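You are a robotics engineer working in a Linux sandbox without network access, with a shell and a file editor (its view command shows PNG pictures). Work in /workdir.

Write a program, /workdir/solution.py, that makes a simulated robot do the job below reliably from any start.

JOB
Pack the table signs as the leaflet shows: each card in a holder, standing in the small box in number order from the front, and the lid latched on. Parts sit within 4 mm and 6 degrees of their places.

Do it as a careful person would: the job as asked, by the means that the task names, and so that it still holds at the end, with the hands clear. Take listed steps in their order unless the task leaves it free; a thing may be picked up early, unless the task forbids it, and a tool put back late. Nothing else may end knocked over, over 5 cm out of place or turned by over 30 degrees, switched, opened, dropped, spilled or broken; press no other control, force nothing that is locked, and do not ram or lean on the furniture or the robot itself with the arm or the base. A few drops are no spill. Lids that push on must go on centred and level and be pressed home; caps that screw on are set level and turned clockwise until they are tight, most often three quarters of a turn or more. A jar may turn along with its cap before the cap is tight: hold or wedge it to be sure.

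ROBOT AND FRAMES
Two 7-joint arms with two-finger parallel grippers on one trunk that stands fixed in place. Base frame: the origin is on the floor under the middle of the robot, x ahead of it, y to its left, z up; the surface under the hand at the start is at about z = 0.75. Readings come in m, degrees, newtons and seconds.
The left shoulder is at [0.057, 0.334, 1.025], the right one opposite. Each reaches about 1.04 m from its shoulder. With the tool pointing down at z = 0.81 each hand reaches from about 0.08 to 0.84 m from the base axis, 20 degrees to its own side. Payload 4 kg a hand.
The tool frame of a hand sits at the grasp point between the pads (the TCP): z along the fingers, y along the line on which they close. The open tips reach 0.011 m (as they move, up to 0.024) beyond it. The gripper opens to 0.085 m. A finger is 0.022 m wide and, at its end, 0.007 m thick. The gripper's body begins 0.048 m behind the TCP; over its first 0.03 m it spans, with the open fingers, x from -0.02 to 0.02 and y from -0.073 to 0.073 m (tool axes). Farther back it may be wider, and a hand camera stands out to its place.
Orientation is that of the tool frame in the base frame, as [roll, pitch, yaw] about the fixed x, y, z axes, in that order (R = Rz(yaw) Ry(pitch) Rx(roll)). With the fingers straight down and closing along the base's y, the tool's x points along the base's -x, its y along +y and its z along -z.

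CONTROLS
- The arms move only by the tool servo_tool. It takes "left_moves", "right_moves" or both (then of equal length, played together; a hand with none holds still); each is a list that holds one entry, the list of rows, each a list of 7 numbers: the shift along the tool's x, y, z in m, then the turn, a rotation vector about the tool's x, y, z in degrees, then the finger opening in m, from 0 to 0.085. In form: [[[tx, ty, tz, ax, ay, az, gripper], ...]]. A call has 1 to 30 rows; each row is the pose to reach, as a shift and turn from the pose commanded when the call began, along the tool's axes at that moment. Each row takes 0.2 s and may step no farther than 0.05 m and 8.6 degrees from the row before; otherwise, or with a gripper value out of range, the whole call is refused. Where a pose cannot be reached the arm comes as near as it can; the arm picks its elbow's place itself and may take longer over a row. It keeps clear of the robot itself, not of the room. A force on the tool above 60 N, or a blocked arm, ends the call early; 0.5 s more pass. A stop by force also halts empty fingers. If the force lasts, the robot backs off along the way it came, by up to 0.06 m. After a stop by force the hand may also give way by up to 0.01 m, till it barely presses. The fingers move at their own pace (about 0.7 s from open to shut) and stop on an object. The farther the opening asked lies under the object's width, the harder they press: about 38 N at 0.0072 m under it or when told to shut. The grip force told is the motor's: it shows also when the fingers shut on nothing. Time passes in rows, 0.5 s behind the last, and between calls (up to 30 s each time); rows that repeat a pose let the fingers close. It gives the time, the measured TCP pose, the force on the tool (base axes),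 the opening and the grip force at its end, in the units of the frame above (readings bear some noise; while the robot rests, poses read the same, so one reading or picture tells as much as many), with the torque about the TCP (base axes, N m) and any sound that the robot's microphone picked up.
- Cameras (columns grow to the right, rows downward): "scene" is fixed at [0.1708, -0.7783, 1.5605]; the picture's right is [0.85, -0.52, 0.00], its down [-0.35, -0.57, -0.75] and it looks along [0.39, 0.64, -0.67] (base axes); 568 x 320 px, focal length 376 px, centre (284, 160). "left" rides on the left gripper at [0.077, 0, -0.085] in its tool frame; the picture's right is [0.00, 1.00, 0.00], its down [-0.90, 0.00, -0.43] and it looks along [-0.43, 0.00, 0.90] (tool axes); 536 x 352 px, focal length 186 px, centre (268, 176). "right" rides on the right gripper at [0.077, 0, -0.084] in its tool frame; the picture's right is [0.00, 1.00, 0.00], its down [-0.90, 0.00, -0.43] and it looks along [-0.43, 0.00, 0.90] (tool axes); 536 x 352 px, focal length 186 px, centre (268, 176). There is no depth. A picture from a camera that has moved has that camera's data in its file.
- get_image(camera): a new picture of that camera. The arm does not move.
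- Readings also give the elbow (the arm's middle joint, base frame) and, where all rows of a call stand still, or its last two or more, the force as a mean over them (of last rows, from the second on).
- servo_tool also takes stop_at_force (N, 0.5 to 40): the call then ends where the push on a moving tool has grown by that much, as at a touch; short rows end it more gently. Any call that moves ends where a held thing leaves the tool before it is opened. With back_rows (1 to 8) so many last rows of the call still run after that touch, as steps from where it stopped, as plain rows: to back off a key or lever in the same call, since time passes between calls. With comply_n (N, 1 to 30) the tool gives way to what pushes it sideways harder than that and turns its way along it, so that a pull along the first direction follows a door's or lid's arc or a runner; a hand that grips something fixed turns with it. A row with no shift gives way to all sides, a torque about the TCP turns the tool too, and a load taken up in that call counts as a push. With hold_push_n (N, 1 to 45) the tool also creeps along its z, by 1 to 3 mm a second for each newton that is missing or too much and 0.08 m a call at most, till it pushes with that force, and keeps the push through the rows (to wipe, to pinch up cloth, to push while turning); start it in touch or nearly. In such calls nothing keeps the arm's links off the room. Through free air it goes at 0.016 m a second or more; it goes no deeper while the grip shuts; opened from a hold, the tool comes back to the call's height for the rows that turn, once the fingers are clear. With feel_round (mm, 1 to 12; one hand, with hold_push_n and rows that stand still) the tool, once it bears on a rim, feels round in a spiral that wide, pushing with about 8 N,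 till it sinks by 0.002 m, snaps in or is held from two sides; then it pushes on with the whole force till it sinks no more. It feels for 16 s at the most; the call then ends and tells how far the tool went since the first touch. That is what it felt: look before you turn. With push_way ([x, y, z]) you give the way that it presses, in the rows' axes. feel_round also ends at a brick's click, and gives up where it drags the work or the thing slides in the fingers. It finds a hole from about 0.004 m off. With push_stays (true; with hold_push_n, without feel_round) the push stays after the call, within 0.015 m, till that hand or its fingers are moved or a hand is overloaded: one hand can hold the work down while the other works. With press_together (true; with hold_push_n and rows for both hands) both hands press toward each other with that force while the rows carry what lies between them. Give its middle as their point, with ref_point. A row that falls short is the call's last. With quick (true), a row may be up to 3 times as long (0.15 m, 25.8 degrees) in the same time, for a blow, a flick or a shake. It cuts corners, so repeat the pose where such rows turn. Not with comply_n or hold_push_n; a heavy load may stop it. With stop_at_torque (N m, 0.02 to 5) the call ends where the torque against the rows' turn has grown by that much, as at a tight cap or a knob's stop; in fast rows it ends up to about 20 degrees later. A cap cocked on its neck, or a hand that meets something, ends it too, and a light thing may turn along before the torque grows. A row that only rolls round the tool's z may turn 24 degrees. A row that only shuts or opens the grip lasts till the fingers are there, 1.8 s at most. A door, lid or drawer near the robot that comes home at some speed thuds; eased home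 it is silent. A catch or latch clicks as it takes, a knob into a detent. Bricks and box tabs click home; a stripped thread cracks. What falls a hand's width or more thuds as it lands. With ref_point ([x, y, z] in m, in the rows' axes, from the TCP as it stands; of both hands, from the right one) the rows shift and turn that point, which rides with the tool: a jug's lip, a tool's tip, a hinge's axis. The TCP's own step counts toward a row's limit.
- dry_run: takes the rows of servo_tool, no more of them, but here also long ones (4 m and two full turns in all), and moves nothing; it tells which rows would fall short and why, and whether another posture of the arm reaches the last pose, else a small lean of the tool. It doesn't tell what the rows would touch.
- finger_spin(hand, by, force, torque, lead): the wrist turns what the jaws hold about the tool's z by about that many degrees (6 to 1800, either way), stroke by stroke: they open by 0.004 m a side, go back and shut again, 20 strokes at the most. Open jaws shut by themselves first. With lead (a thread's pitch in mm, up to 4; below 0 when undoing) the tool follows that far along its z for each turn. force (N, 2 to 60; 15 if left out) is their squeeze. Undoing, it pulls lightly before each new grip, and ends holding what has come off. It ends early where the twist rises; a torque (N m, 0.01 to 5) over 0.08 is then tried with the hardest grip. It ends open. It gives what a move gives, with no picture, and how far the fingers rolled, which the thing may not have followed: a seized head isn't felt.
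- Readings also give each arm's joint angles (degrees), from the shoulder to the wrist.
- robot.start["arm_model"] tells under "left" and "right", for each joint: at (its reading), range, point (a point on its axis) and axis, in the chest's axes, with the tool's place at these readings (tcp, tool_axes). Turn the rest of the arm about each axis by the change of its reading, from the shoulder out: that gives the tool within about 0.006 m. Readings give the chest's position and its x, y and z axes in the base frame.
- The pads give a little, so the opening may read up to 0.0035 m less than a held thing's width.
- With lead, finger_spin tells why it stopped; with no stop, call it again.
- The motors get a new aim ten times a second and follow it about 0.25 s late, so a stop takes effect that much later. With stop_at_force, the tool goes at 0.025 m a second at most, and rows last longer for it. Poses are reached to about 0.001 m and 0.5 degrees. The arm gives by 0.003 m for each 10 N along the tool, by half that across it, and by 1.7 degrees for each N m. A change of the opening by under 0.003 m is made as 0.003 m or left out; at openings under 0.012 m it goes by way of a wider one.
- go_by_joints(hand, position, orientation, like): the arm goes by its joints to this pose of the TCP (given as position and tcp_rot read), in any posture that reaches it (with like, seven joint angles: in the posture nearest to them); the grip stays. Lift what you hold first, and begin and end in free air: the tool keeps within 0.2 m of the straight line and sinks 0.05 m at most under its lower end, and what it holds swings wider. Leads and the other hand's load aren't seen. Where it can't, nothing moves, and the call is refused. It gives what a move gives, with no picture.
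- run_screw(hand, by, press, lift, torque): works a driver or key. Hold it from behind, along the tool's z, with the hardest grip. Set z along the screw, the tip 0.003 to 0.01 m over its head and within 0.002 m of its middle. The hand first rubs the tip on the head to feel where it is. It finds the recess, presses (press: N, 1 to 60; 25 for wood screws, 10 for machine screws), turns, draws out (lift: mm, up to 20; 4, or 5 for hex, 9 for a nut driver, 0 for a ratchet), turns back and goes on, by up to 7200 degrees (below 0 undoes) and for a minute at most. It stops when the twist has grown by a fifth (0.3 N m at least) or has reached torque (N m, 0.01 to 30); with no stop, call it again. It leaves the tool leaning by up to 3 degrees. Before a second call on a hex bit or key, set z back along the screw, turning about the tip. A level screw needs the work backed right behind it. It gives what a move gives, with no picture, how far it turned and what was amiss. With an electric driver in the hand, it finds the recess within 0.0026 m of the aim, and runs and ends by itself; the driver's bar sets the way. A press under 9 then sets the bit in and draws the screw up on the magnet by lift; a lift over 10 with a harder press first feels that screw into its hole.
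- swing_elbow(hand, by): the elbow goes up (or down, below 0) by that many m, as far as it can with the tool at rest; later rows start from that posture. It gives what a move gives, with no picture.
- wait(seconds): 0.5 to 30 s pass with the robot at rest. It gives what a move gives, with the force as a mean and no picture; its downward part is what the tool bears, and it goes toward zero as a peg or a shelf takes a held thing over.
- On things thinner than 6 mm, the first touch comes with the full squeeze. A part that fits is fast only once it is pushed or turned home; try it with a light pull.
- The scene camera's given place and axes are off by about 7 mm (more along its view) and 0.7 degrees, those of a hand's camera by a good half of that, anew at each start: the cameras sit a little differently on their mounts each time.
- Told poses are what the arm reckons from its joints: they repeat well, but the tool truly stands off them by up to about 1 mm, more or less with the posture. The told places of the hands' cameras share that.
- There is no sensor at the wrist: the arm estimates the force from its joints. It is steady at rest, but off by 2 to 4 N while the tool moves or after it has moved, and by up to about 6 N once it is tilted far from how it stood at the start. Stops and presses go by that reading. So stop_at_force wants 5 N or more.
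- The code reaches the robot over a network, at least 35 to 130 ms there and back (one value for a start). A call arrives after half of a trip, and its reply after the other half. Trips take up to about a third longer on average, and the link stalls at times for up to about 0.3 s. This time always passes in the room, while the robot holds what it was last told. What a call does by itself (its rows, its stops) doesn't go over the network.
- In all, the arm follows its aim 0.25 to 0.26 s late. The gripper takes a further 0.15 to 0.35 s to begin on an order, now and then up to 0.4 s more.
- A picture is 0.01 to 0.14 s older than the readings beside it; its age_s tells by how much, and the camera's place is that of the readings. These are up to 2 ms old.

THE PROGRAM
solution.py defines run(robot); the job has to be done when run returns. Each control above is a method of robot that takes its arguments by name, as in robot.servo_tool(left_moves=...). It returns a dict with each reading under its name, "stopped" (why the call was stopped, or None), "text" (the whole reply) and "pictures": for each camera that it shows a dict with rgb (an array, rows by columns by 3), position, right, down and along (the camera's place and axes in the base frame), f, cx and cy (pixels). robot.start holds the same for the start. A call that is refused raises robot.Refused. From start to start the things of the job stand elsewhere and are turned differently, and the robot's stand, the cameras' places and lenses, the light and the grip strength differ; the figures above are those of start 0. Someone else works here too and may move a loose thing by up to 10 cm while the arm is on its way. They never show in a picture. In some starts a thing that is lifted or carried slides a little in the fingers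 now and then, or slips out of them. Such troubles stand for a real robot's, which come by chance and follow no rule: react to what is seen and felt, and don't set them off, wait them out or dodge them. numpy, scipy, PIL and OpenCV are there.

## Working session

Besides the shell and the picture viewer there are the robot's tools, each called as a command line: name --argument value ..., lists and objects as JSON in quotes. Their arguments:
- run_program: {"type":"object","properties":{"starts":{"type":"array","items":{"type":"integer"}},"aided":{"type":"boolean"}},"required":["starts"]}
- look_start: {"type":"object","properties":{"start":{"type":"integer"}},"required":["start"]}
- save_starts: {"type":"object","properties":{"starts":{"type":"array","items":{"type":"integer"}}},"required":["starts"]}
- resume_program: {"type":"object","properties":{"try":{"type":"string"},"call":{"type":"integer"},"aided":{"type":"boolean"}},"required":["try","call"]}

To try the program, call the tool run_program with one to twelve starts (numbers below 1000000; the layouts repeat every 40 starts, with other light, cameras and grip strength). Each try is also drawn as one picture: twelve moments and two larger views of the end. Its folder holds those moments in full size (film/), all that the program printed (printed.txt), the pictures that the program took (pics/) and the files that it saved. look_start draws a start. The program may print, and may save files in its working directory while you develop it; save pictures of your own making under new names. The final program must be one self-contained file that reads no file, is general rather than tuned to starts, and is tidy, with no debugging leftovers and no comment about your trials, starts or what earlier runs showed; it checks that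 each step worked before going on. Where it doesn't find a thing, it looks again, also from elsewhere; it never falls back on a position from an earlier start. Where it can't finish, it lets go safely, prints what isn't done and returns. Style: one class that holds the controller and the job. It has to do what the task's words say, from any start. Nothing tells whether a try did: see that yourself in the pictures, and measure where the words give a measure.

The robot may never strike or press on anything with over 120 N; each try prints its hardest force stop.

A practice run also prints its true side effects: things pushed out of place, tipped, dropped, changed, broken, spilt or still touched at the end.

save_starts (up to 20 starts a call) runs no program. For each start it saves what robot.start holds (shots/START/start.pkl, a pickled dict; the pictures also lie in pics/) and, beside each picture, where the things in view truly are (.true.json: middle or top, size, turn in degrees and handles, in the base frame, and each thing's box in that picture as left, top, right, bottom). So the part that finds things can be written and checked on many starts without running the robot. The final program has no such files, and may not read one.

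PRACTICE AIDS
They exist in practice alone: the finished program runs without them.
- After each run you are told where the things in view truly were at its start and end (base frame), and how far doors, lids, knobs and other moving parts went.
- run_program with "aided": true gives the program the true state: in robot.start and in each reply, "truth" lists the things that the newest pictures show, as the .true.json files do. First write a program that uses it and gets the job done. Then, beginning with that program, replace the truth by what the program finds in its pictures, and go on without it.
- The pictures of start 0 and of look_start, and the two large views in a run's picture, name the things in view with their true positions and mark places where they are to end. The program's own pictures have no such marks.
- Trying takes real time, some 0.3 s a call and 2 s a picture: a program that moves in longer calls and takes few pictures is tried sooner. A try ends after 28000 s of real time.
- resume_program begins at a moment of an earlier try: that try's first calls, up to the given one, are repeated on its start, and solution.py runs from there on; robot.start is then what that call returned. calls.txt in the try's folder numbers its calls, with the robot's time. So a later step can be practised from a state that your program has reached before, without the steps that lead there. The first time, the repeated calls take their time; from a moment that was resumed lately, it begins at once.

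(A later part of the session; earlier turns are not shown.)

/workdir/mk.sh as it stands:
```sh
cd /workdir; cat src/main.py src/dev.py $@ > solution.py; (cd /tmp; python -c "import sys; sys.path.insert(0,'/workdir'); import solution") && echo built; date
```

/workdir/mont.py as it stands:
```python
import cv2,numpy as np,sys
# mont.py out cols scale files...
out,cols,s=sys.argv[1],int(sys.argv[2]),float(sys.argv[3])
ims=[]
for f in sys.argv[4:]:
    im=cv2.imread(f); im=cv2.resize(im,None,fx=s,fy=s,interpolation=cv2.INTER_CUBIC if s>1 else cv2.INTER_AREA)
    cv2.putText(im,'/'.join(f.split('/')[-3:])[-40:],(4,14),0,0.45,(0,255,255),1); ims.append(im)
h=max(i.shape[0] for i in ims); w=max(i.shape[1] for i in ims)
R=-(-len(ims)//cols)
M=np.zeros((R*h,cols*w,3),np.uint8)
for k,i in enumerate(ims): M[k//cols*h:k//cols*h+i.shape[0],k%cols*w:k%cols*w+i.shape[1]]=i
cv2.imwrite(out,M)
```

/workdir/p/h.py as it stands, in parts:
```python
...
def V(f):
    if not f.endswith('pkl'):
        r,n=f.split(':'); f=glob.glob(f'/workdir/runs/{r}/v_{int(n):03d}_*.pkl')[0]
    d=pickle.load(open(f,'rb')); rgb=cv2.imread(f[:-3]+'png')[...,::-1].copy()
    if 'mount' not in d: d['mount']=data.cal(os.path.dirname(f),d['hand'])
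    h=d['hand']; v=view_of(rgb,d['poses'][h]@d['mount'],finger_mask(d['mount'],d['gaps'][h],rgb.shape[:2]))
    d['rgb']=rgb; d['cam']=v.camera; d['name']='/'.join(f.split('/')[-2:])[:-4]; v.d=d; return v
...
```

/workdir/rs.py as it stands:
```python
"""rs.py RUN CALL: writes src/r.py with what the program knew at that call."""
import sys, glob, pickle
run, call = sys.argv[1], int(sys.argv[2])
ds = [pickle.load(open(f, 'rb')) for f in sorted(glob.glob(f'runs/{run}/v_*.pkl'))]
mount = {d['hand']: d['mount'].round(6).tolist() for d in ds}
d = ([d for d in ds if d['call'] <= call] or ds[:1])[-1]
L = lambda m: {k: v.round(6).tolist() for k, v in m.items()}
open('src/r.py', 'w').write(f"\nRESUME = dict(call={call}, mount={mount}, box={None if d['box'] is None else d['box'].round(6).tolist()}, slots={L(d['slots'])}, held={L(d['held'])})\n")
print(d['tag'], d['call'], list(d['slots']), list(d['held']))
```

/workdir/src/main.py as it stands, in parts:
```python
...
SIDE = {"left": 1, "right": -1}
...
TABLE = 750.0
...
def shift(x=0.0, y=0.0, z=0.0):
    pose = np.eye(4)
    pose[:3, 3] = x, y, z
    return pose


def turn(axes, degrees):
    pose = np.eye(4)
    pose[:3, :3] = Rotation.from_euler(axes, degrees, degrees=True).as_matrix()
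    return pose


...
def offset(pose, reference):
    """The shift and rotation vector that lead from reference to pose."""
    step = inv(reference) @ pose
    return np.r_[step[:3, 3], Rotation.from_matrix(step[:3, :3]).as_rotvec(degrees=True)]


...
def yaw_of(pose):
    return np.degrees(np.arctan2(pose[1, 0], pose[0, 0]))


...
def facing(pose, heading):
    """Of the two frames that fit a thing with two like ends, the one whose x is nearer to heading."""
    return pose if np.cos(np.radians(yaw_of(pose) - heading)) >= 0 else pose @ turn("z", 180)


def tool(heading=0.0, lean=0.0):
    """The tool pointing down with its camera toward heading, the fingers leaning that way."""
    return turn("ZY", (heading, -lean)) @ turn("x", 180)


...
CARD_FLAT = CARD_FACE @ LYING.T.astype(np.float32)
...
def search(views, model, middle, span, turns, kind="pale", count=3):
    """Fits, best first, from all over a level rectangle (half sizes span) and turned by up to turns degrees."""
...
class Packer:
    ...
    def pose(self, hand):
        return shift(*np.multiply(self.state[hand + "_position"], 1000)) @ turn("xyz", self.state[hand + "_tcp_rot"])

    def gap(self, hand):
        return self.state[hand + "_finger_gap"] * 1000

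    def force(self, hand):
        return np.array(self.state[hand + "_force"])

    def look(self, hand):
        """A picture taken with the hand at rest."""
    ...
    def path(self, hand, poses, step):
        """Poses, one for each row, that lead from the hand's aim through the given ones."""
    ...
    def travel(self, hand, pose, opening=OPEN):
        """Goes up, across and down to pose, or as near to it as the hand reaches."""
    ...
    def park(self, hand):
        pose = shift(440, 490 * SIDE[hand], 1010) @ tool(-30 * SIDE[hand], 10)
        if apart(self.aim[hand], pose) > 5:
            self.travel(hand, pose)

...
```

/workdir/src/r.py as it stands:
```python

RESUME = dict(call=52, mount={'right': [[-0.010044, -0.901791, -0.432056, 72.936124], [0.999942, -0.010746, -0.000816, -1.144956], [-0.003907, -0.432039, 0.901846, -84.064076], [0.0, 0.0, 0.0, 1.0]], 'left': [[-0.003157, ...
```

```bash
cd /workdir/runs; grep -n "take_holder\|take_card.*blue\|SURVEY" 039_start81/log.txt | cut -c1-150 | head -30; echo; tail -12 039_start82/log.txt | cut -c1-170; echo; grep -n "green" 039_start86/log.txt | head -8 | cut -c1-170; echo; grep -n -B1 -A2 "take_lid\|SURVEY call [27]" 039_start89/log.txt | cut -c1-170 | tail -22
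```

```text
1:SURVEY call 3 t 15.5 picture 1
4:  7 take_holder   HOLDER    pale   q 0.80 step [-0.1 -0.   0.   0.   0.   0. ] err [ 0.2 -0.3  0. ] yaw -0.3 tilt 0
5:  8 take_holder   HOLDER    pale   q 0.73 step [-0.2  0.   0.   0.   0.   0. ] err [ 0.  -0.2  0. ] yaw -0.3 tilt 0
13: 12 take_holder   HOLDER    pale   q 0.83 step [ 0. -0.  0.  0.  0. -0.] err [-0.1 -0.4  0. ] yaw -0.4 tilt 0
14: 13 take_holder   HOLDER    pale   q 0.13 step [15.7  5.3  0.   0.   0.   2.8] err [ 23.6 -66.7   0. ] yaw -7.6 tilt 0
15:SURVEY call 41 t 83.1 picture 14
18: 20 take_holder   HOLDER    pale   q 0.78 step [-0. -0.  0.  0.  0.  0.] err [ 0.1 -0.3  0. ] yaw 0.2 tilt 0
19: 21 take_holder   HOLDER    pale   q 0.75 step [-0.6  0.   0.   0.   0.   0.1] err [-0.6 -0.3  0. ] yaw 0.4 tilt 0
27: 25 take_holder   HOLDER    pale   q 0.84 step [ 0.  0.  0.  0.  0. -0.] err [-0. -0.  0.] yaw 0.5 tilt 0
28: 26 take_holder   HOLDER    pale   q 0.72 step [-0.4  0.1  0.   0.   0.   0.1] err [-0.4  0.   0. ] yaw 0.7 tilt 0
36: 30 take_holder   HOLDER    pale   q 0.63 step [ 0.  -0.   0.   0.   0.   0.1] err [-5.1 -0.8  0. ] yaw 0.1 tilt 0
37: 31 take_holder   HOLDER    pale   q 0.63 step [ 4.6  0.2  0.   0.   0.  -0. ] err [-0.5 -0.6  0. ] yaw 0.1 tilt 0
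38:SURVEY call 100 t 175.0 picture 32
41: 38 take_holder   HOLDER    pale   q 0.63 step [ 0.  0.  0.  0.  0. -0.] err [-0.7 -0.9  0. ] yaw 0.2 tilt 0
42: 39 take_holder   HOLDER    pale   q 0.66 step [-4.4 -0.1  0.   0.   0.  -0.1] err [-5.1 -0.9  0. ] yaw 0.1 tilt 0
43:SURVEY call 119 t 209.1 picture 40
46: 46 take_holder   HOLDER    pale   q 0.64 step [-0.   0.   0.   0.   0.   0.1] err [-0.3 -0.7  0. ] yaw 0.1 tilt 0
47: 47 take_holder   HOLDER    pale   q 0.63 step [-0.2  0.2  0.   0.   0.  -0.2] err [-0.5 -0.5  0. ] yaw -0.0 tilt 0
79: 72 take_card     CARD_TOP  blue   q 0.60 step [ 0. -0.  0.  0.  0. -0.] err [-0.9  2.6  0. ] yaw -0.2 tilt 6
80:SURVEY call 229 t 405.9 picture 73
83: 79 take_card     CARD_TOP  blue   q 0.68 step [ 0.  0.  0.  0.  0. -0.] err [-0.9  3.1  0. ] yaw 0.1 tilt 6
84: 80 take_card     CARD_TOP  blue   q 0.70 step [0.3 0.2 0.  0.  0.  0.1] err [-0.5  3.4  0. ] yaw 0.1 tilt 6

 82 latch right 68 true [67.8]
 83 see_latch     BOX       pale   q 0.45 step [-0.  0.  0.  0.  0. -0.] err [-0.4 -3.1 -0.2] yaw 0.3 tilt 0
 83 latch left 66 true [66.6]
    call 297 t 524.3 shut_latches ['heard: click'] 
    call 300 t 527.6 shut_latches ['heard: click'] stopped in row 2 (left hand): the force on the tool passed its limit a
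    call 301 t 528.8 shut_latches [] stopped in row 4 (right hand): the force on the tool passed its limit 
 85 lid_seated    BOX       pale   q 0.53 step [ 0.   0.  -0.3  0.   0.   0. ] err [-0.  -0.  -0.3] yaw 0.5 tilt 0
 85 lid_seated    LID       pale   q 0.77 step [-1.9 -0.1  1.1  0.2  0.2  0.1] err [0.  0.5 0.8] yaw -0.4 tilt 0
 86 see_latch     BOX       pale   q 0.34 step [0.1 0.  0.  0.  0.  0.1] err [ 0.   0.1 -0.3] yaw 0.4 tilt 0
 86 latch right 0 true [-0.0]
 87 see_latch     BOX       pale   q 0.36 step [-0.1  0.2  0.   0.   0.  -0. ] err [ 0.1 -2.4 -0.3] yaw 0.3 tilt 0
 87 latch left -4 true [-0.0]

68: 56 card_seated   CARD_TOP  green  q 0.01 step [-0.4 -0.7 11.4  0.   2.9 -0.6] err [-439.6   90.    -8.3] yaw -17.5 tilt 4
69: 57 take_card     CARD_TOP  green  q 0.61 step [ 0. -0.  0.  0.  0. -0.] err [-0.4  1.9  0. ] yaw 0.4 tilt 4
70: 58 take_card     CARD_TOP  green  q 0.64 step [-0.3 -0.   0.   0.   0.   0.1] err [-0.7  1.9  0. ] yaw 0.5 tilt 4
71: 59 measure_card  CARD_FACE green  q 0.87 step [ 0.3  2.8 -1.6  0.  -0.4 -0. ] err [-0.1  2.2 -1.3] yaw 0.3 tilt 0
75: 63 card_seated   CARD_TOP  green  q 0.62 step [ 1.4 -0.2 17.4 -0.  -3.1  0.2] err [ 0.1 -0.1 -2.5] yaw 0.1 tilt 4
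78: 69 card_seated   CARD_TOP  green  q 0.60 step [ 3.  -0.5 17.3 -0.  -4.   0.1] err [ 1.3 -0.5 -3.3] yaw 0.3 tilt 4
81: 75 card_seated   CARD_TOP  green  q 0.63 step [ 2.  -0.2 18.1  0.  -3.2 -0.1] err [ 0.8 -0.4 -2.1] yaw 0.3 tilt 4
84: 81 card_seated   CARD_TOP  green  q 0.62 step [ 2.6 -0.4 18.1  0.  -3.7  0. ] err [ 1.3 -0.5 -2.1] yaw 0.3 tilt 4

1:SURVEY call 2 t 14.6 picture 1
2-  6 bay_filled    BOX       pale   q 0.70 step [-0.1  0.  -0.   0.   0.  -0. ] err [-0.3 -0.7 -0. ] yaw -0.3 tilt 0
3-  6 bay_filled    HOLDER    pale   q 0.17 step [ 4.   3.5  0.   0.   0.  -0.3] err [-221.9   23.     4. ] yaw 12.4 tilt 0
--
31- 22 take_holder   HOLDER    pale   q 0.49 step [-0.1  0.   0.   0.   0.  -0. ] err [-0.2 -0.1  0. ] yaw -0.5 tilt 0
32:SURVEY call 77 t 137.5 picture 23
33- 28 bay_filled    BOX       pale   q 0.67 step [ 0.1  0.1 -0.2  0.   0.   0. ] err [-0.  -0.1 -0.2] yaw -0.3 tilt 0
34- 28 bay_filled    HOLDER    pale   q 0.09 step [ 4.  -2.2  0.   0.   0.   0.9] err [ 4.7 38.8 -0.2] yaw 0.6 tilt 0
--
87- 73 lid_seated    LID       pale   q 0.37 step [-6.6 -3.2 -8.1  3.5 -2.1 -1.5] err [264.2 -33.9  65.5] yaw -11.8 tilt 0
88:SURVEY call 242 t 421.4 picture 74
89- 79 lid_seated    BOX       pale   q 0.66 step [-0.  0.  0.  0.  0. -0.] err [-0.  -0.9  0. ] yaw -0.3 tilt 0
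90- 79 lid_seated    LID       pale   q 0.37 step [-6.5 -3.2 -8.2  3.6 -2.1 -1.4] err [264.3 -34.2  65.6] yaw -11.7 tilt 0
91: 80 take_lid      LID       pale   q 0.81 step [ 0. -0.  0.  0.  0. -0.] err [-0.4  0.3  0. ] yaw -0.5 tilt 0
92-    call 259 t 457.6 approach [] stopped in row 8 (right hand): the force on the tool changed by as muc
93:SURVEY call 260 t 459.4 picture 81
94- 86 lid_seated    BOX       pale   q 0.67 step [ 0.  -0.1  0.   0.   0.   0.1] err [ 0.2 -1.2  0. ] yaw -0.3 tilt 0
95- 86 lid_seated    LID       pale   q 0.36 step [ 2.5 -2.9 -8.8  3.7  0.7  0.3] err [289.9 -17.9  76.8] yaw -9.0 tilt 0
96: 87 take_lid      LID       pale   q 0.78 step [ 0.5 -0.   0.5  0.   0.  -0.5] err [-0.5  0.1  0.5] yaw 0.0 tilt 0
97- 88 put_lid_on    BOX       pale   q 0.54 step [ 0.   0.  -0.2  0.   0.   0.1] err [ 0.   1.  -0.2] yaw -0.2 tilt 0
98- 88 put_lid_on    LID       pale   q 0.57 step [ 0.1 -0.4  1.   0.   1.7  0.3] err [ 0.1 -0.3  1.3] yaw -0.2 tilt 0
```

```bash
cd /workdir/runs; grep -v "BOX  " 039_start94/log.txt | head -48 | cut -c1-160
```

```text
SURVEY call 2 t 15.0 picture 1
  6 bay_filled    HOLDER    pale   q 0.16 step [-4.   4.   0.   0.   0.  -0.1] err [-217.   -91.9    3.9] yaw 4.9 tilt 0
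  7 take_holder   HOLDER    pale   q 0.87 step [ 0.1  0.   0.   0.   0.  -0. ] err [1.2 0.9 0. ] yaw 0.1 tilt 0
  8 take_holder   HOLDER    pale   q 0.79 step [-0.1 -0.3  0.   0.   0.   0.1] err [1.1 0.7 0. ] yaw 0.2 tilt 0
  9 enter_bay     HOLDER    pale   q 0.66 step [-0.7 -0.2 -0.8  0.   0.6 -0. ] err [ 1.3  0.5 -1.3] yaw -0.3 tilt 10
    call 28 t 65.6 set_down [] stopped in row 25 (right hand): the force on the tool changed by as mu
    set down [ 0.6 -0.6  1.   0.1 -0.2 -0. ]
 11 bay_filled    HOLDER    pale   q 0.59 step [ 0.4 -0.6  0.   0.   0.   0.1] err [ 1.2  0.4 -0.2] yaw 0.1 tilt 0
 11 bay_filled    HOLDER    pale   q 0.14 step [ 4.  -2.8  0.   0.   0.   1.6] err [  8.1 121.1  -0.2] yaw 1.6 tilt 0
 12 take_holder   HOLDER    pale   q 0.79 step [0. 0. 0. 0. 0. 0.] err [0.2 0.5 0. ] yaw -0.3 tilt 0
 13 take_holder   HOLDER    pale   q 0.08 step [18.2  3.6  0.   0.   0.  -2. ] err [-41.9  57.4   0. ] yaw -1.3 tilt 0
SURVEY call 40 t 81.6 picture 14
 19 bay_filled    HOLDER    pale   q 0.15 step [ 4.  -2.4  0.   0.   0.   0.7] err [  5.6 121.5  -0.3] yaw 0.6 tilt 0
 20 take_holder   HOLDER    pale   q 0.81 step [ 0.  0.  0.  0.  0. -0.] err [1.  1.1 0. ] yaw -0.2 tilt 0
 21 take_holder   HOLDER    pale   q 0.78 step [-0.  -0.4  0.   0.   0.   0. ] err [1.  0.7 0. ] yaw -0.2 tilt 0
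    call 63 t 118.7 enter_bay [] stopped in row 4 (right hand): the held thing left the tool; the comma
SURVEY call 63 t 118.7 picture 22
 27 bay_filled    HOLDER    pale   q 0.17 step [ 4.  -2.5  0.   0.   0.   0.7] err [  5.6 121.4  -0.2] yaw 0.6 tilt 0
 28 take_holder   HOLDER    pale   q 0.83 step [-0. -0.  0.  0.  0.  0.] err [ 0.6 -0.3  0. ] yaw -0.1 tilt 0
 29 take_holder   HOLDER    pale   q 0.79 step [0.3 0.5 0.  0.  0.  0.1] err [0.8 0.2 0. ] yaw -0.0 tilt 0
 30 enter_bay     HOLDER    pale   q 0.64 step [ 0.7 -0.2 -1.5  0.   0.8 -0. ] err [ 1.8 -0.  -1. ] yaw -0.1 tilt 10
    call 89 t 164.9 set_down [] stopped in row 25 (right hand): the force on the tool changed by as mu
    set down [ 0.5 -0.4 -0.8  0.1 -0.2 -0. ]
 32 bay_filled    HOLDER    pale   q 0.45 step [ 0.5  0.1  0.   0.   0.  -0.4] err [1.  0.7 0. ] yaw 0.6 tilt 0
 32 bay_filled    HOLDER    pale   q 0.12 step [ 4.  -4.   0.   0.   0.  -0.5] err [  4.9 -44.4   0. ] yaw 0.5 tilt 0
 33 take_holder   HOLDER    pale   q 0.80 step [-0.  0.  0.  0.  0.  0.] err [2.1 0.3 0. ] yaw 0.2 tilt 0
 34 take_holder   HOLDER    pale   q 0.80 step [-1.2  0.6  0.   0.   0.  -0.2] err [0.9 0.8 0. ] yaw 0.0 tilt 0
 35 enter_bay     HOLDER    pale   q 0.38 step [ 0.5 -0.2  1.3  0.   0.8 -0. ] err [ 0.7 -2.7 18.4] yaw -0.0 tilt 5
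    call 109 t 193.5 set_down [] stopped in row 21 (right hand): the force on the tool changed by as mu
    set down [ 0.6 -0.2 24.1  0.1 -0.1  0.1]
    call 113 t 199.8 set_down [] stopped in row 3 (right hand): the force on the tool changed by as muc
    set down [-30.2  51.2  41.7  -0.4  -0.1   0.2]
 37 bay_filled    HOLDER    pale   q 0.11 step [ 4.  -3.3  0.   0.   0.   0.3] err [  3.9 -43.7   0.3] yaw 1.2 tilt 0
SURVEY call 120 t 206.2 picture 38
 43 bay_filled    HOLDER    pale   q 0.14 step [ 4.  -3.   0.   0.   0.   0.1] err [  4.2 -43.6  -0.1] yaw 0.9 tilt 0
 44 take_holder   HOLDER    pale   q 0.72 step [ 0.2  0.   0.   0.   0.  -0. ] err [-0.7  0.7  0. ] yaw 0.1 tilt 0
 45 take_holder   HOLDER    pale   q 0.80 step [ 0.3 -0.3  0.   0.   0.  -0.3] err [-0.5  0.3  0. ] yaw -0.2 tilt 0
    call 144 t 255.5 set_down [] stopped in row 6 (left hand): the force on the tool changed by as much
    set down [-0.2  0.6 -0.1  0.3 -0.  -0.1]
 47 bay_filled    HOLDER    pale   q 0.13 step [ 4.  -4.   0.   0.   0.  -0.2] err [  4.1 -44.3   0.1] yaw 0.8 tilt 0
SURVEY call 152 t 267.4 picture 48
 53 bay_filled    HOLDER    pale   q 0.12 step [ 4.  -3.6  0.   0.   0.  -0.1] err [  4.5 -44.1   0.1] yaw 0.8 tilt 0
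 54 take_holder   HOLDER    pale   q 0.85 step [-0.  0.  0.  0.  0. -0.] err [0.7 0.  0. ] yaw -0.3 tilt 0
 55 take_holder   HOLDER    pale   q 0.80 step [ 0.  -0.2  0.   0.   0.   0.1] err [ 0.7 -0.1  0. ] yaw -0.2 tilt 0
 56 enter_bay     HOLDER    pale   q 0.54 step [-0.2  0.  -0.8  0.   1.  -0. ] err [ 1.2  0.3 -1.4] yaw -0.1 tilt 0
    call 178 t 314.9 set_down [] stopped in row 26 (right hand): the force on the tool changed by as mu
    set down [-0.  -0.6  0.   0.  -0.1  0.2]
 58 bay_filled    HOLDER    pale   q 0.34 step [-0.3 -1.1  0.   0.   0.  -0.1] err [ 0.8 -0.4 -0.2] yaw -0.1 tilt 0
```

```bash
cd /workdir; ls runs/039_start86/v_06[0-3]*png runs/039_start94/v_02[2-5]*png; python mont.py v/a.png 2 1.5 runs/039_start86/v_061_*.png runs/039_start86/v_062_*.png runs/039_start94/v_024_*.png runs/039_start94/v_025_*.png; sed -n 72,75p runs/039_start86/log.txt | cut -c1-150; python - <<'E'
import sys; sys.path.insert(0,'p')
from h import *
for n in (61,62):
    v=V(f'039_start86:{n}'); print(v.d['gaps'], [(t['name'][:6],t['centre'],t['tilt'],t['yaw']) for t in v.d['truth'] if 'green' in t['name'] or 'holder' in t['name']])
v=V('039_start94:25'); print([(t['name'][:6],t['centre'],t['tilt'],t['yaw']) for t in v.d['truth'] if 'holder' in t['name']]); print(v.d['truth'][1])
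E
```

```text
runs/039_start86/v_060_insert_card.png
runs/039_start86/v_061_insert_card.png
runs/039_start86/v_062_card_seated.png
runs/039_start86/v_063_card_seated.png
runs/039_start94/v_022_survey.png
runs/039_start94/v_023_survey.png
runs/039_start94/v_024_survey.png
runs/039_start94/v_025_survey.png
 60 insert_card   BOX       pale   q 0.69 step [0.  0.  0.1 0.  0.  0. ] err [-0.1  0.2  0.1] yaw -0.5 tilt 0
 61 insert_card   BOX       pale   q 0.81 step [ 0.  -0.1 -0.   0.   0.  -0. ] err [ 0.1  0.2 -0. ] yaw -0.5 tilt 0
 63 card_seated   BOX       pale   q 0.72 step [-0.   0.   0.2  0.   0.  -0. ] err [0.1 0.3 0.2] yaw -0.5 tilt 0
 63 card_seated   CARD_TOP  green  q 0.62 step [ 1.4 -0.2 17.4 -0.  -3.1  0.2] err [ 0.1 -0.1 -2.5] yaw 0.1 tilt 4
{'left': 1.5, 'right': 85.2} [('acryli', [0.553, -0.181, 0.785], 0, -90.0), ('acryli', [0.634, -0.183, 0.785], 0, -90.0), ('acryli', [0.511, -0.182, 0.785], 0, -90.0), ('green ', [0.592, -0.181, 0.863], 2, -91.0), ('acryli', [0.593, -0.183, 0.785], 0, -91.0)]
{'left': 84.8, 'right': 85.2} [('acryli', [0.553, -0.181, 0.785], 0, -90.0), ('acryli', [0.634, -0.182, 0.785], 0, -90.0), ('acryli', [0.511, -0.182, 0.785], 0, -90.0), ('green ', [0.593, -0.183, 0.813], 4, -91.0), ('acryli', [0.593, -0.182, 0.785], 0, -90.0)]
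[('acryli', [0.543, 0.151, 0.781], 0, -89.0), ('acryli', [0.677, 0.122, 0.781], 0, -84.0), ('acryli', [0.743, -0.111, 0.785], 0, -87.0), ('acryli', [0.885, 0.09, 0.781], 0, -64.0)]
{'name': 'lid with the black handle', 'centre': [0.662, -0.43, 0.769], 'size': [0.206, 0.218, 0.038], 'yaw': -95.0, 'tilt': 0, 'foot_top_z': [0.75, 0.788]}
```

View /workdir/v/a.png

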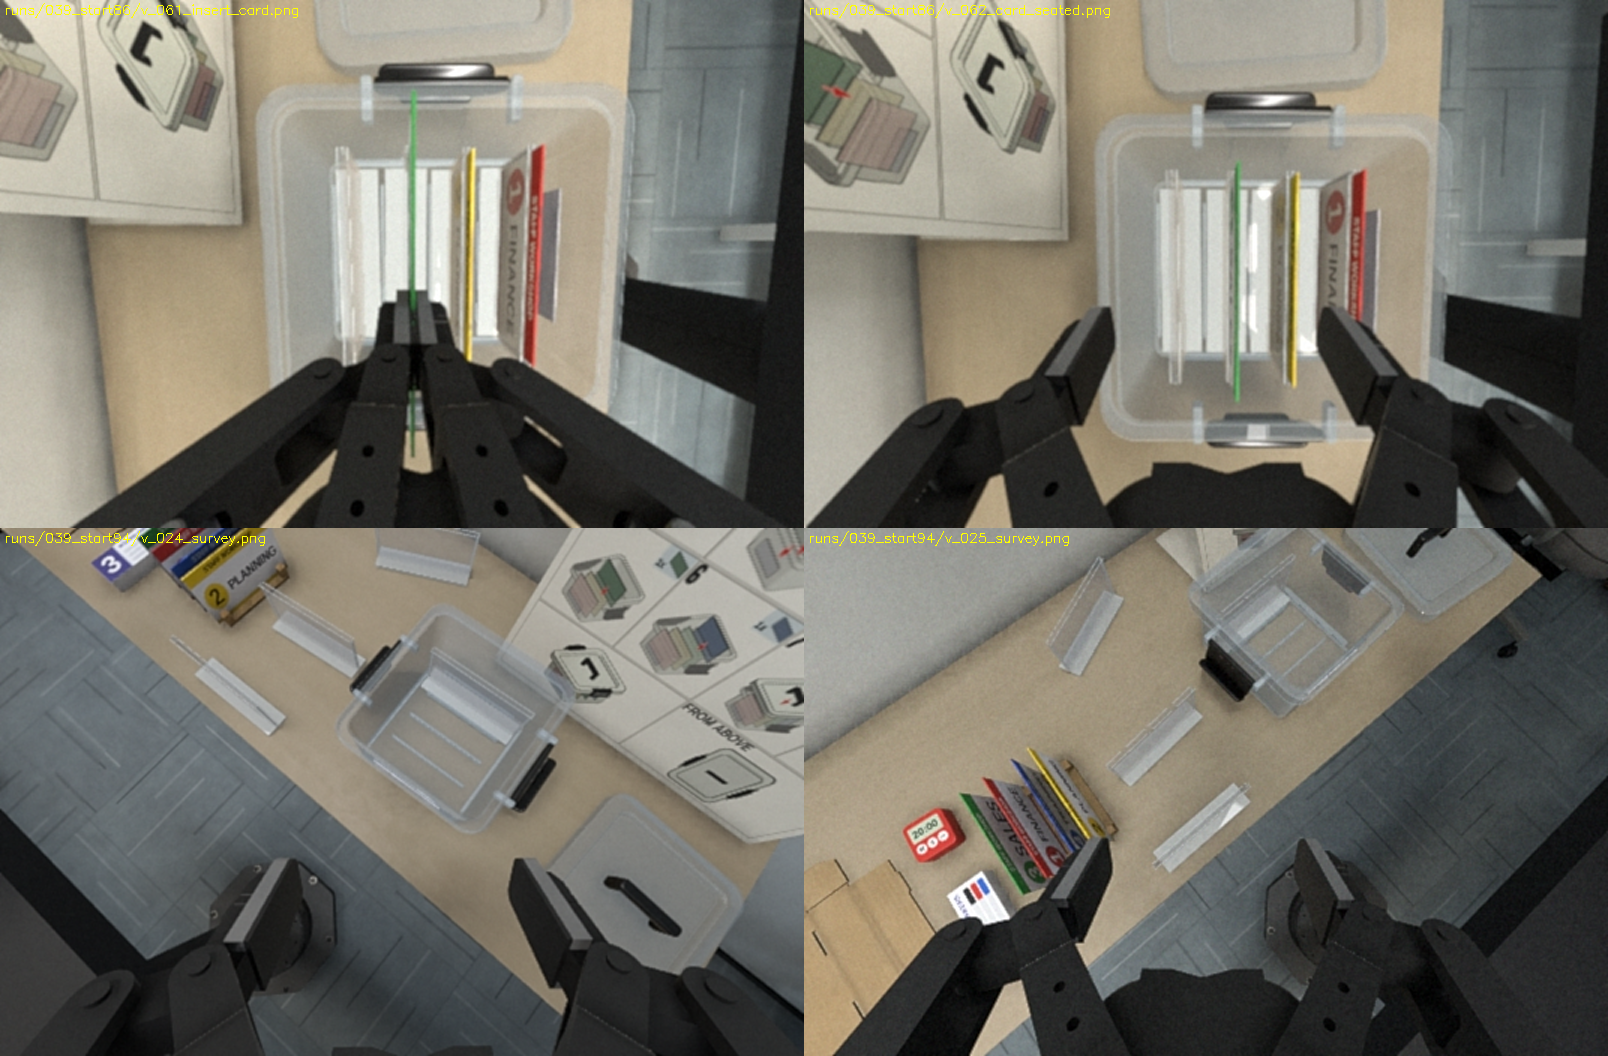

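```bash
cd /workdir; python mont.py v/a.png 2 1.3 runs/039_start94/v_035_*.png runs/039_start94/v_040_*.png  runs/039_start94/v_041_*.png runs/039_start94/v_060_*.png; python - <<'E'
import sys; sys.path.insert(0,'p')
from h import *
for n in (33,35,36,40,41,60):
    v=V(f'039_start94:{n}'); print(n,[(t['centre'],t['tilt'],t['yaw']) for t in v.d['truth'] if 'holder' in t['name']])
E
sed -n 100,116p runs/039_start94/joints.txt
```

```text
33 [([0.543, 0.151, 0.781], 0, -89.0), ([0.62, -0.117, 0.785], 0, -88.0), ([0.743, -0.111, 0.785], 0, -87.0), ([0.885, 0.09, 0.781], 0, -64.0)]
35 [([0.658, -0.115, 0.889], 5, -87.0), ([0.62, -0.117, 0.785], 0, -88.0), ([0.743, -0.111, 0.785], 0, -87.0), ([0.885, 0.09, 0.781], 0, -64.0)]
36 [([0.632, 0.083, 0.809], 24, -87.0), ([0.62, -0.117, 0.785], 0, -88.0), ([0.743, -0.111, 0.785], 0, -87.0), ([0.885, 0.09, 0.781], 0, -64.0)]
40 [([0.632, 0.083, 0.809], 24, -87.0), ([0.62, -0.117, 0.785], 0, -88.0), ([0.743, -0.111, 0.785], 0, -87.0), ([0.885, 0.09, 0.781], 0, -64.0)]
41 [([0.632, 0.083, 0.809], 24, -87.0), ([0.62, -0.117, 0.785], 0, -88.0), ([0.743, -0.111, 0.785], 0, -87.0), ([0.885, 0.09, 0.781], 0, -64.0)]
60 [([0.632, 0.083, 0.808], 24, -87.0), ([0.62, -0.117, 0.785], 0, -88.0), ([0.743, -0.111, 0.785], 0, -87.0), ([0.661, -0.116, 0.785], 0, -87.0)]
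100 approach [-10  13  24 101 -16  64  70] [ 35  68 -35  40  33  78  34]
101 take_holder
102 grasp [-10  13  24 101 -16  64  70] [ 35  68 -35  40  33  78  34]
103 take_holder [-10  13  24 101 -16  64  70] [ 36  67 -35  39  32  80  34]
104 glide [-10  13  24 101 -16  64  70] [ 32  73 -34  22  32  88  48]
105 enter_bay [-10  13  24 101 -16  64  70] [ 32  66 -34  22  30  96  48]
106 enter_bay [-10  13  24 101 -16  64  70] [  7  55 -38  46  31  86  59]
107 enter_bay
108 enter_bay [-10  13  24 101 -16  64  70] [  7  56 -38  46  31  86  59]
109 set_down [-10  13  24 101 -16  64  70] [  6  60 -37  54  33  74  56]
110 put_aside [-10  13  24 101 -16  64  70] [  7  56 -38  47  31  85  59]
111 put_aside [-10  13  24 101 -16  64  70] [ 32  72 -32  20  30  91  51]
112 put_aside [-10  13  24 101 -16  64  70] [ 32  72 -32  20  30  91  51]
113 set_down [-10  13  24 101 -16  64  70] [ 32  72 -32  20  30  91  51]
114 release [-10  13  24 101 -16  64  70] [ 32  72 -32  20  30  91  51]
115 release [-10  13  24 101 -16  64  70] [ 32  68 -32  21  30  93  50]
116 bay_filled [-10  13  24 101 -16  64  70] [ 32  67 -32  21  29  94  50]
```

View /workdir/v/a.png

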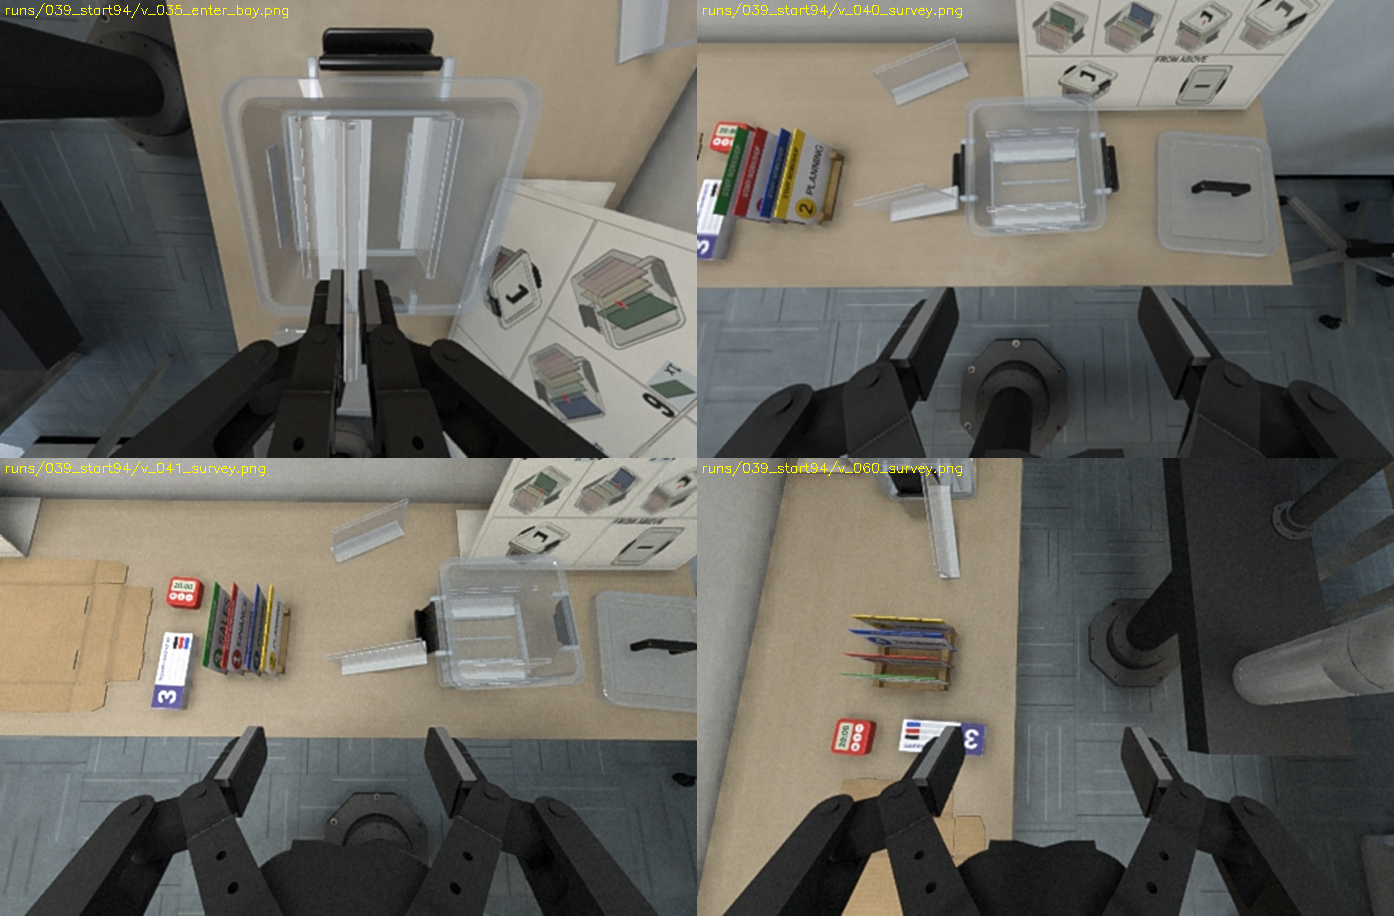

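```bash
cd /workdir/runs; sed -n 252,260p 039_start89/joints.txt; sed -n 274,284p 039_start89/joints.txt; sed -n 255,260p 039_start89/calls.txt | cut -c1-100; echo; grep -h "shut_latches" 035_start*/log.txt 039_start*/log.txt | cut -c1-130
```

```text
252 lid_seated [-25  13   6 100 -11  63  65] [-28  56 -60  74  26  68  74]
253 lid_seated
254 lid_seated [-25  13   6 100 -11  63  65] [-38  51 -63  89  25  62  74]
255 lid_seated
256 take_lid [-25  13   6 100 -11  63  65] [-46  51 -57  80  43  72  94]
257 take_lid
258 take_lid [-25  13   6 100 -11  63  65] [-46  51 -57  80  43  72  94]
259 approach [-25  13   6 100 -11  63  65] [-45  56 -53  86  48  62  89]
260 approach [-25  13   6 100 -11  63  65] [-46  50 -56  80  42  72  94]
274 lid_seated
275 take_lid [-29  12   0 100 -10  63  63] [-47  58 -67  73  52  81  91]
276 take_lid
277 take_lid [-29  12   0 100 -10  63  63] [-47  58 -67  73  52  81  91]
278 approach [-29  12   0 100 -10  63  63] [-47  67 -62  79  60  70  86]
279 grasp [-29  12   0 100 -10  63  63] [-47  66 -62  79  60  70  86]
280 take_lid [-29  12   0 100 -10  63  63] [-52  55 -69  75  51  82  94]
281 take_lid [-29  12   0 100 -10  63  63] [-52  55 -68  75  50  82  85]
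282 put_lid_on [-29  12   0 100 -10  63  63] [-19  52 -65  81  47  76  51]
283 put_lid_on
284 put_lid_on [-29  12   0 100 -10  63  63] [-19  52 -64  82  47  75  50]
255 446.6 s get_image
256 450.3 s servo_tool
257 450.4 s get_image
258 453.0 s servo_tool
259 457.6 s servo_tool
260 459.4 s servo_tool

    call 264 t 412.2 shut_latches ['heard: click'] 
    call 266 t 414.2 shut_latches ['heard: click'] 
    call 266 t 427.0 shut_latches ['heard: click, click'] 
    call 264 t 419.6 shut_latches ['heard: click'] 
    call 269 t 424.8 shut_latches ['heard: click'] stopped in row 2 (right hand): the force on the tool passed its limit 
    call 296 t 487.2 shut_latches ['heard: click, click'] 
    call 285 t 464.7 shut_latches ['heard: click'] 
    call 288 t 467.6 shut_latches ['heard: click'] 
    call 351 t 623.6 shut_latches ['heard: click'] 
    call 353 t 625.6 shut_latches ['heard: click'] 
    call 297 t 524.3 shut_latches ['heard: click'] 
    call 300 t 527.6 shut_latches ['heard: click'] stopped in row 2 (left hand): the force on the tool passed its limit a
    call 301 t 528.8 shut_latches [] stopped in row 4 (right hand): the force on the tool passed its limit 
    call 255 t 448.5 shut_latches ['heard: click'] 
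    call 259 t 452.5 shut_latches ['heard: click'] 
    call 302 t 534.7 shut_latches ['heard: click'] 
    call 307 t 539.6 shut_latches ['heard: click'] 
```

```bash
cd /workdir; cat > src/x2.py <<'E'
class X(Dev):
    def see(self, colour, at):
        self.travel("left", shift(*at[:2, 3], 930) @ tool(0, 22))
        view = self.look("left")
        flat, q = search([view], CARD_FLAT, shift(*at[:2, 3], TABLE), (90, 90), 180, colour)[0]
        t = [t for t in view.truth if colour in t["name"]][0]
        print("flat", flat[:2, 3], round(yaw_of(flat)), round(q, 2), t["centre"], t["yaw"], t["tilt"])
        return flat
    def run(self):
        hand = "left"
        for h in SIDE: self.park(h)
        flat = self.see("blue", shift(636, 110))
        for opening, degrees, push, move in ((80, 60, 4, 0), (76, 60, 4, -60), (76, -90, 0, 0)):
            around = facing(flat @ turn("z", 90), -20 - degrees / 2) @ tool() @ shift(z=-12)
            self.travel(hand, shift(z=30) @ around, opening=opening)
            self.move(hand, shift(z=-12) @ around, step=4, stop_at_force=6)
            print("touch", self.pose(hand)[2, 3], self.gap(hand), self.force(hand))
            start = self.aim[hand]
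            goal = shift(move) @ start @ turn("z", -degrees)
            self.move(hand, goal, step=6, pressing=True, **({"hold_push_n": push} if push else {}))
            print("end", offset(self.pose(hand), goal), self.force(hand))
            self.aim[hand] = self.pose(hand)
            flat = self.see("blue", self.aim[hand])
E
python rs.py 035_start87 199; sh mk.sh src/r.py src/x2.py
```

```text
card_seated 198 ['blue', 'red', 'yellow', 'green'] []
built
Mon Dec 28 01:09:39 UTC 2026
```

resume_program --try "035_start87" --call 199 --aided true

```text
start 87: the program ran to its end; ended at 354 s after 22 calls; force stops 0; side effects: none; picture: runs/040_start87/film.png
truly, at the start (base frame, m): small clear box middle [0.609, -0.194, 0.797], turned -81.0 degrees; lid with the black handle middle [0.636, -0.47, 0.769], turned -72.0 degrees; acrylic sign holder middle [0.516, 0.041, 0.781], turned -84.0 degrees; red table card middle [0.663, 0.236, 0.791], turned -7.0 degrees; acrylic sign holder middle [0.598, 0.03, 0.781], turned -88.0 degrees; yellow table card middle [0.656, 0.176, 0.791], turned -7.0 degrees; acrylic sign holder middle [0.68, 0.047, 0.781], turned -86.0 degrees; green table card middle [0.667, 0.266, 0.791], turned -7.0 degrees; acrylic sign holder middle [0.824, -0.002, 0.781], turned -88.0 degrees; blue table card middle [0.659, 0.202, 0.791], turned -7.0 degrees; card rack middle [0.661, 0.219, 0.76], turned -7.0 degrees; marker pack middle [0.565, 0.335, 0.759], turned -3.0 degrees; left latch of the small box middle [0.59, -0.082, 0.81], turned to 158.0 degrees (shut 0.0, open 158.0); red timer middle [0.715, 0.335, 0.759], turned -95.0 degrees; right latch of the small box middle [0.627, -0.306, 0.81], turned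 to 158.0 degrees (shut 0.0, open 158.0); brown kit box inner wall middle [0.64, 0.431, 0.751], turned to -0.0 degrees (shut 90.0, open 0.0)
truly, at the end (base frame, m): small clear box middle [0.609, -0.194, 0.797], turned -81.0 degrees; lid with the black handle middle [0.636, -0.47, 0.769], turned -72.0 degrees; acrylic sign holder middle [0.589, -0.197, 0.785], turned -80.0 degrees; red table card middle [0.548, -0.204, 0.793], turned -81.0 degrees; acrylic sign holder middle [0.669, -0.184, 0.785], turned -81.0 degrees; yellow table card middle [0.589, -0.196, 0.793], turned -80.0 degrees; acrylic sign holder middle [0.548, -0.204, 0.785], turned -81.0 degrees; green table card middle [0.629, -0.191, 0.793], turned -81.0 degrees; acrylic sign holder middle [0.629, -0.191, 0.785], turned -81.0 degrees; blue table card middle [0.588, 0.115, 0.751], turned 8.0 degrees; card rack middle [0.662, 0.229, 0.76], turned -7.0 degrees; left latch of the small box middle [0.59, -0.082, 0.81], turned to 157.8 degrees (shut 0.0, open 158.0); marker pack middle [0.565, 0.335, 0.759], turned -3.0 degrees; red timer middle [0.715, 0.335, 0.759], turned -95.0 degrees; right latch of the small box middle [0.627, -0.306, 0.81], turned to 157.8 degrees (shut 0.0, open 158.0); brown kit box inner wall middle [0.64, 0.431, 0.751], turned to -0.0 degrees (shut 90.0, open 0.0)
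truly, parts that move: left latch of the small box turns from 0 (shut) to 158 (open) degrees: 158 at the start, 157.8 to 158 on the way, 157.8 at the end; right latch of the small box turns from 0 (shut) to 158 (open) degrees: 158 at the start, 157.8 to 158 on the way, 157.8 at the end; brown kit box inner wall turns from 90 (shut) to 0 (open) degrees: -0 at the start, -0 to -0 on the way, -0 at the end; brown kit box left front ear turns from 90 (shut) to 0 (open) degrees: -0 at the start, -0 to -0 on the way, -0 at the end; brown kit box left side turns from 90 (shut) to 0 (open) degrees: 0 at the start, 0 to 0 on the way, 0 at the end; brown kit box wall top turns from 90 (shut) to 0 (open) degrees: -0 at the start, -0 to -0 on the way, -0 at the end; brown kit box front wall turns from 90 (shut) to 0 (open) degrees: -0 at the start, -0 to -0 on the way, -0 at the end
flat [636.3 109.4] 80 0.94 [0.636, 0.11, 0.751] -10.0 90
touch 762.5 80.4 [-0.4 -0.4  2.5]
end [ 0.7  0.1 -1.4 -0.2  0.1  0.2] [-0.1  0.2  3.7]
flat [630.9 103.7] 85 0.92 [0.631, 0.105, 0.751] -5.0 90
touch 764.0 76.39999999999999 [-0.3 -0.6  1.6]
end [ 0.9  0.9 -1.2 -0.2 -0.3 -0.1] [2.5 1.1 5.1]
flat [599.3 107.6] 103 0.87 [0.596, 0.108, 0.751] 13.0 90
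touch 764.3 76.39999999999999 [0.3 1.4 2.1]
end [ 0.7  0.2 -1.  -0.2  0.2 -0.6] [-0.3  0.   5. ]
flat [588.4 113.7] 98 0.93 [0.588, 0.115, 0.751] 8.0 90
t 354.4 calls 221 pictures 4
```

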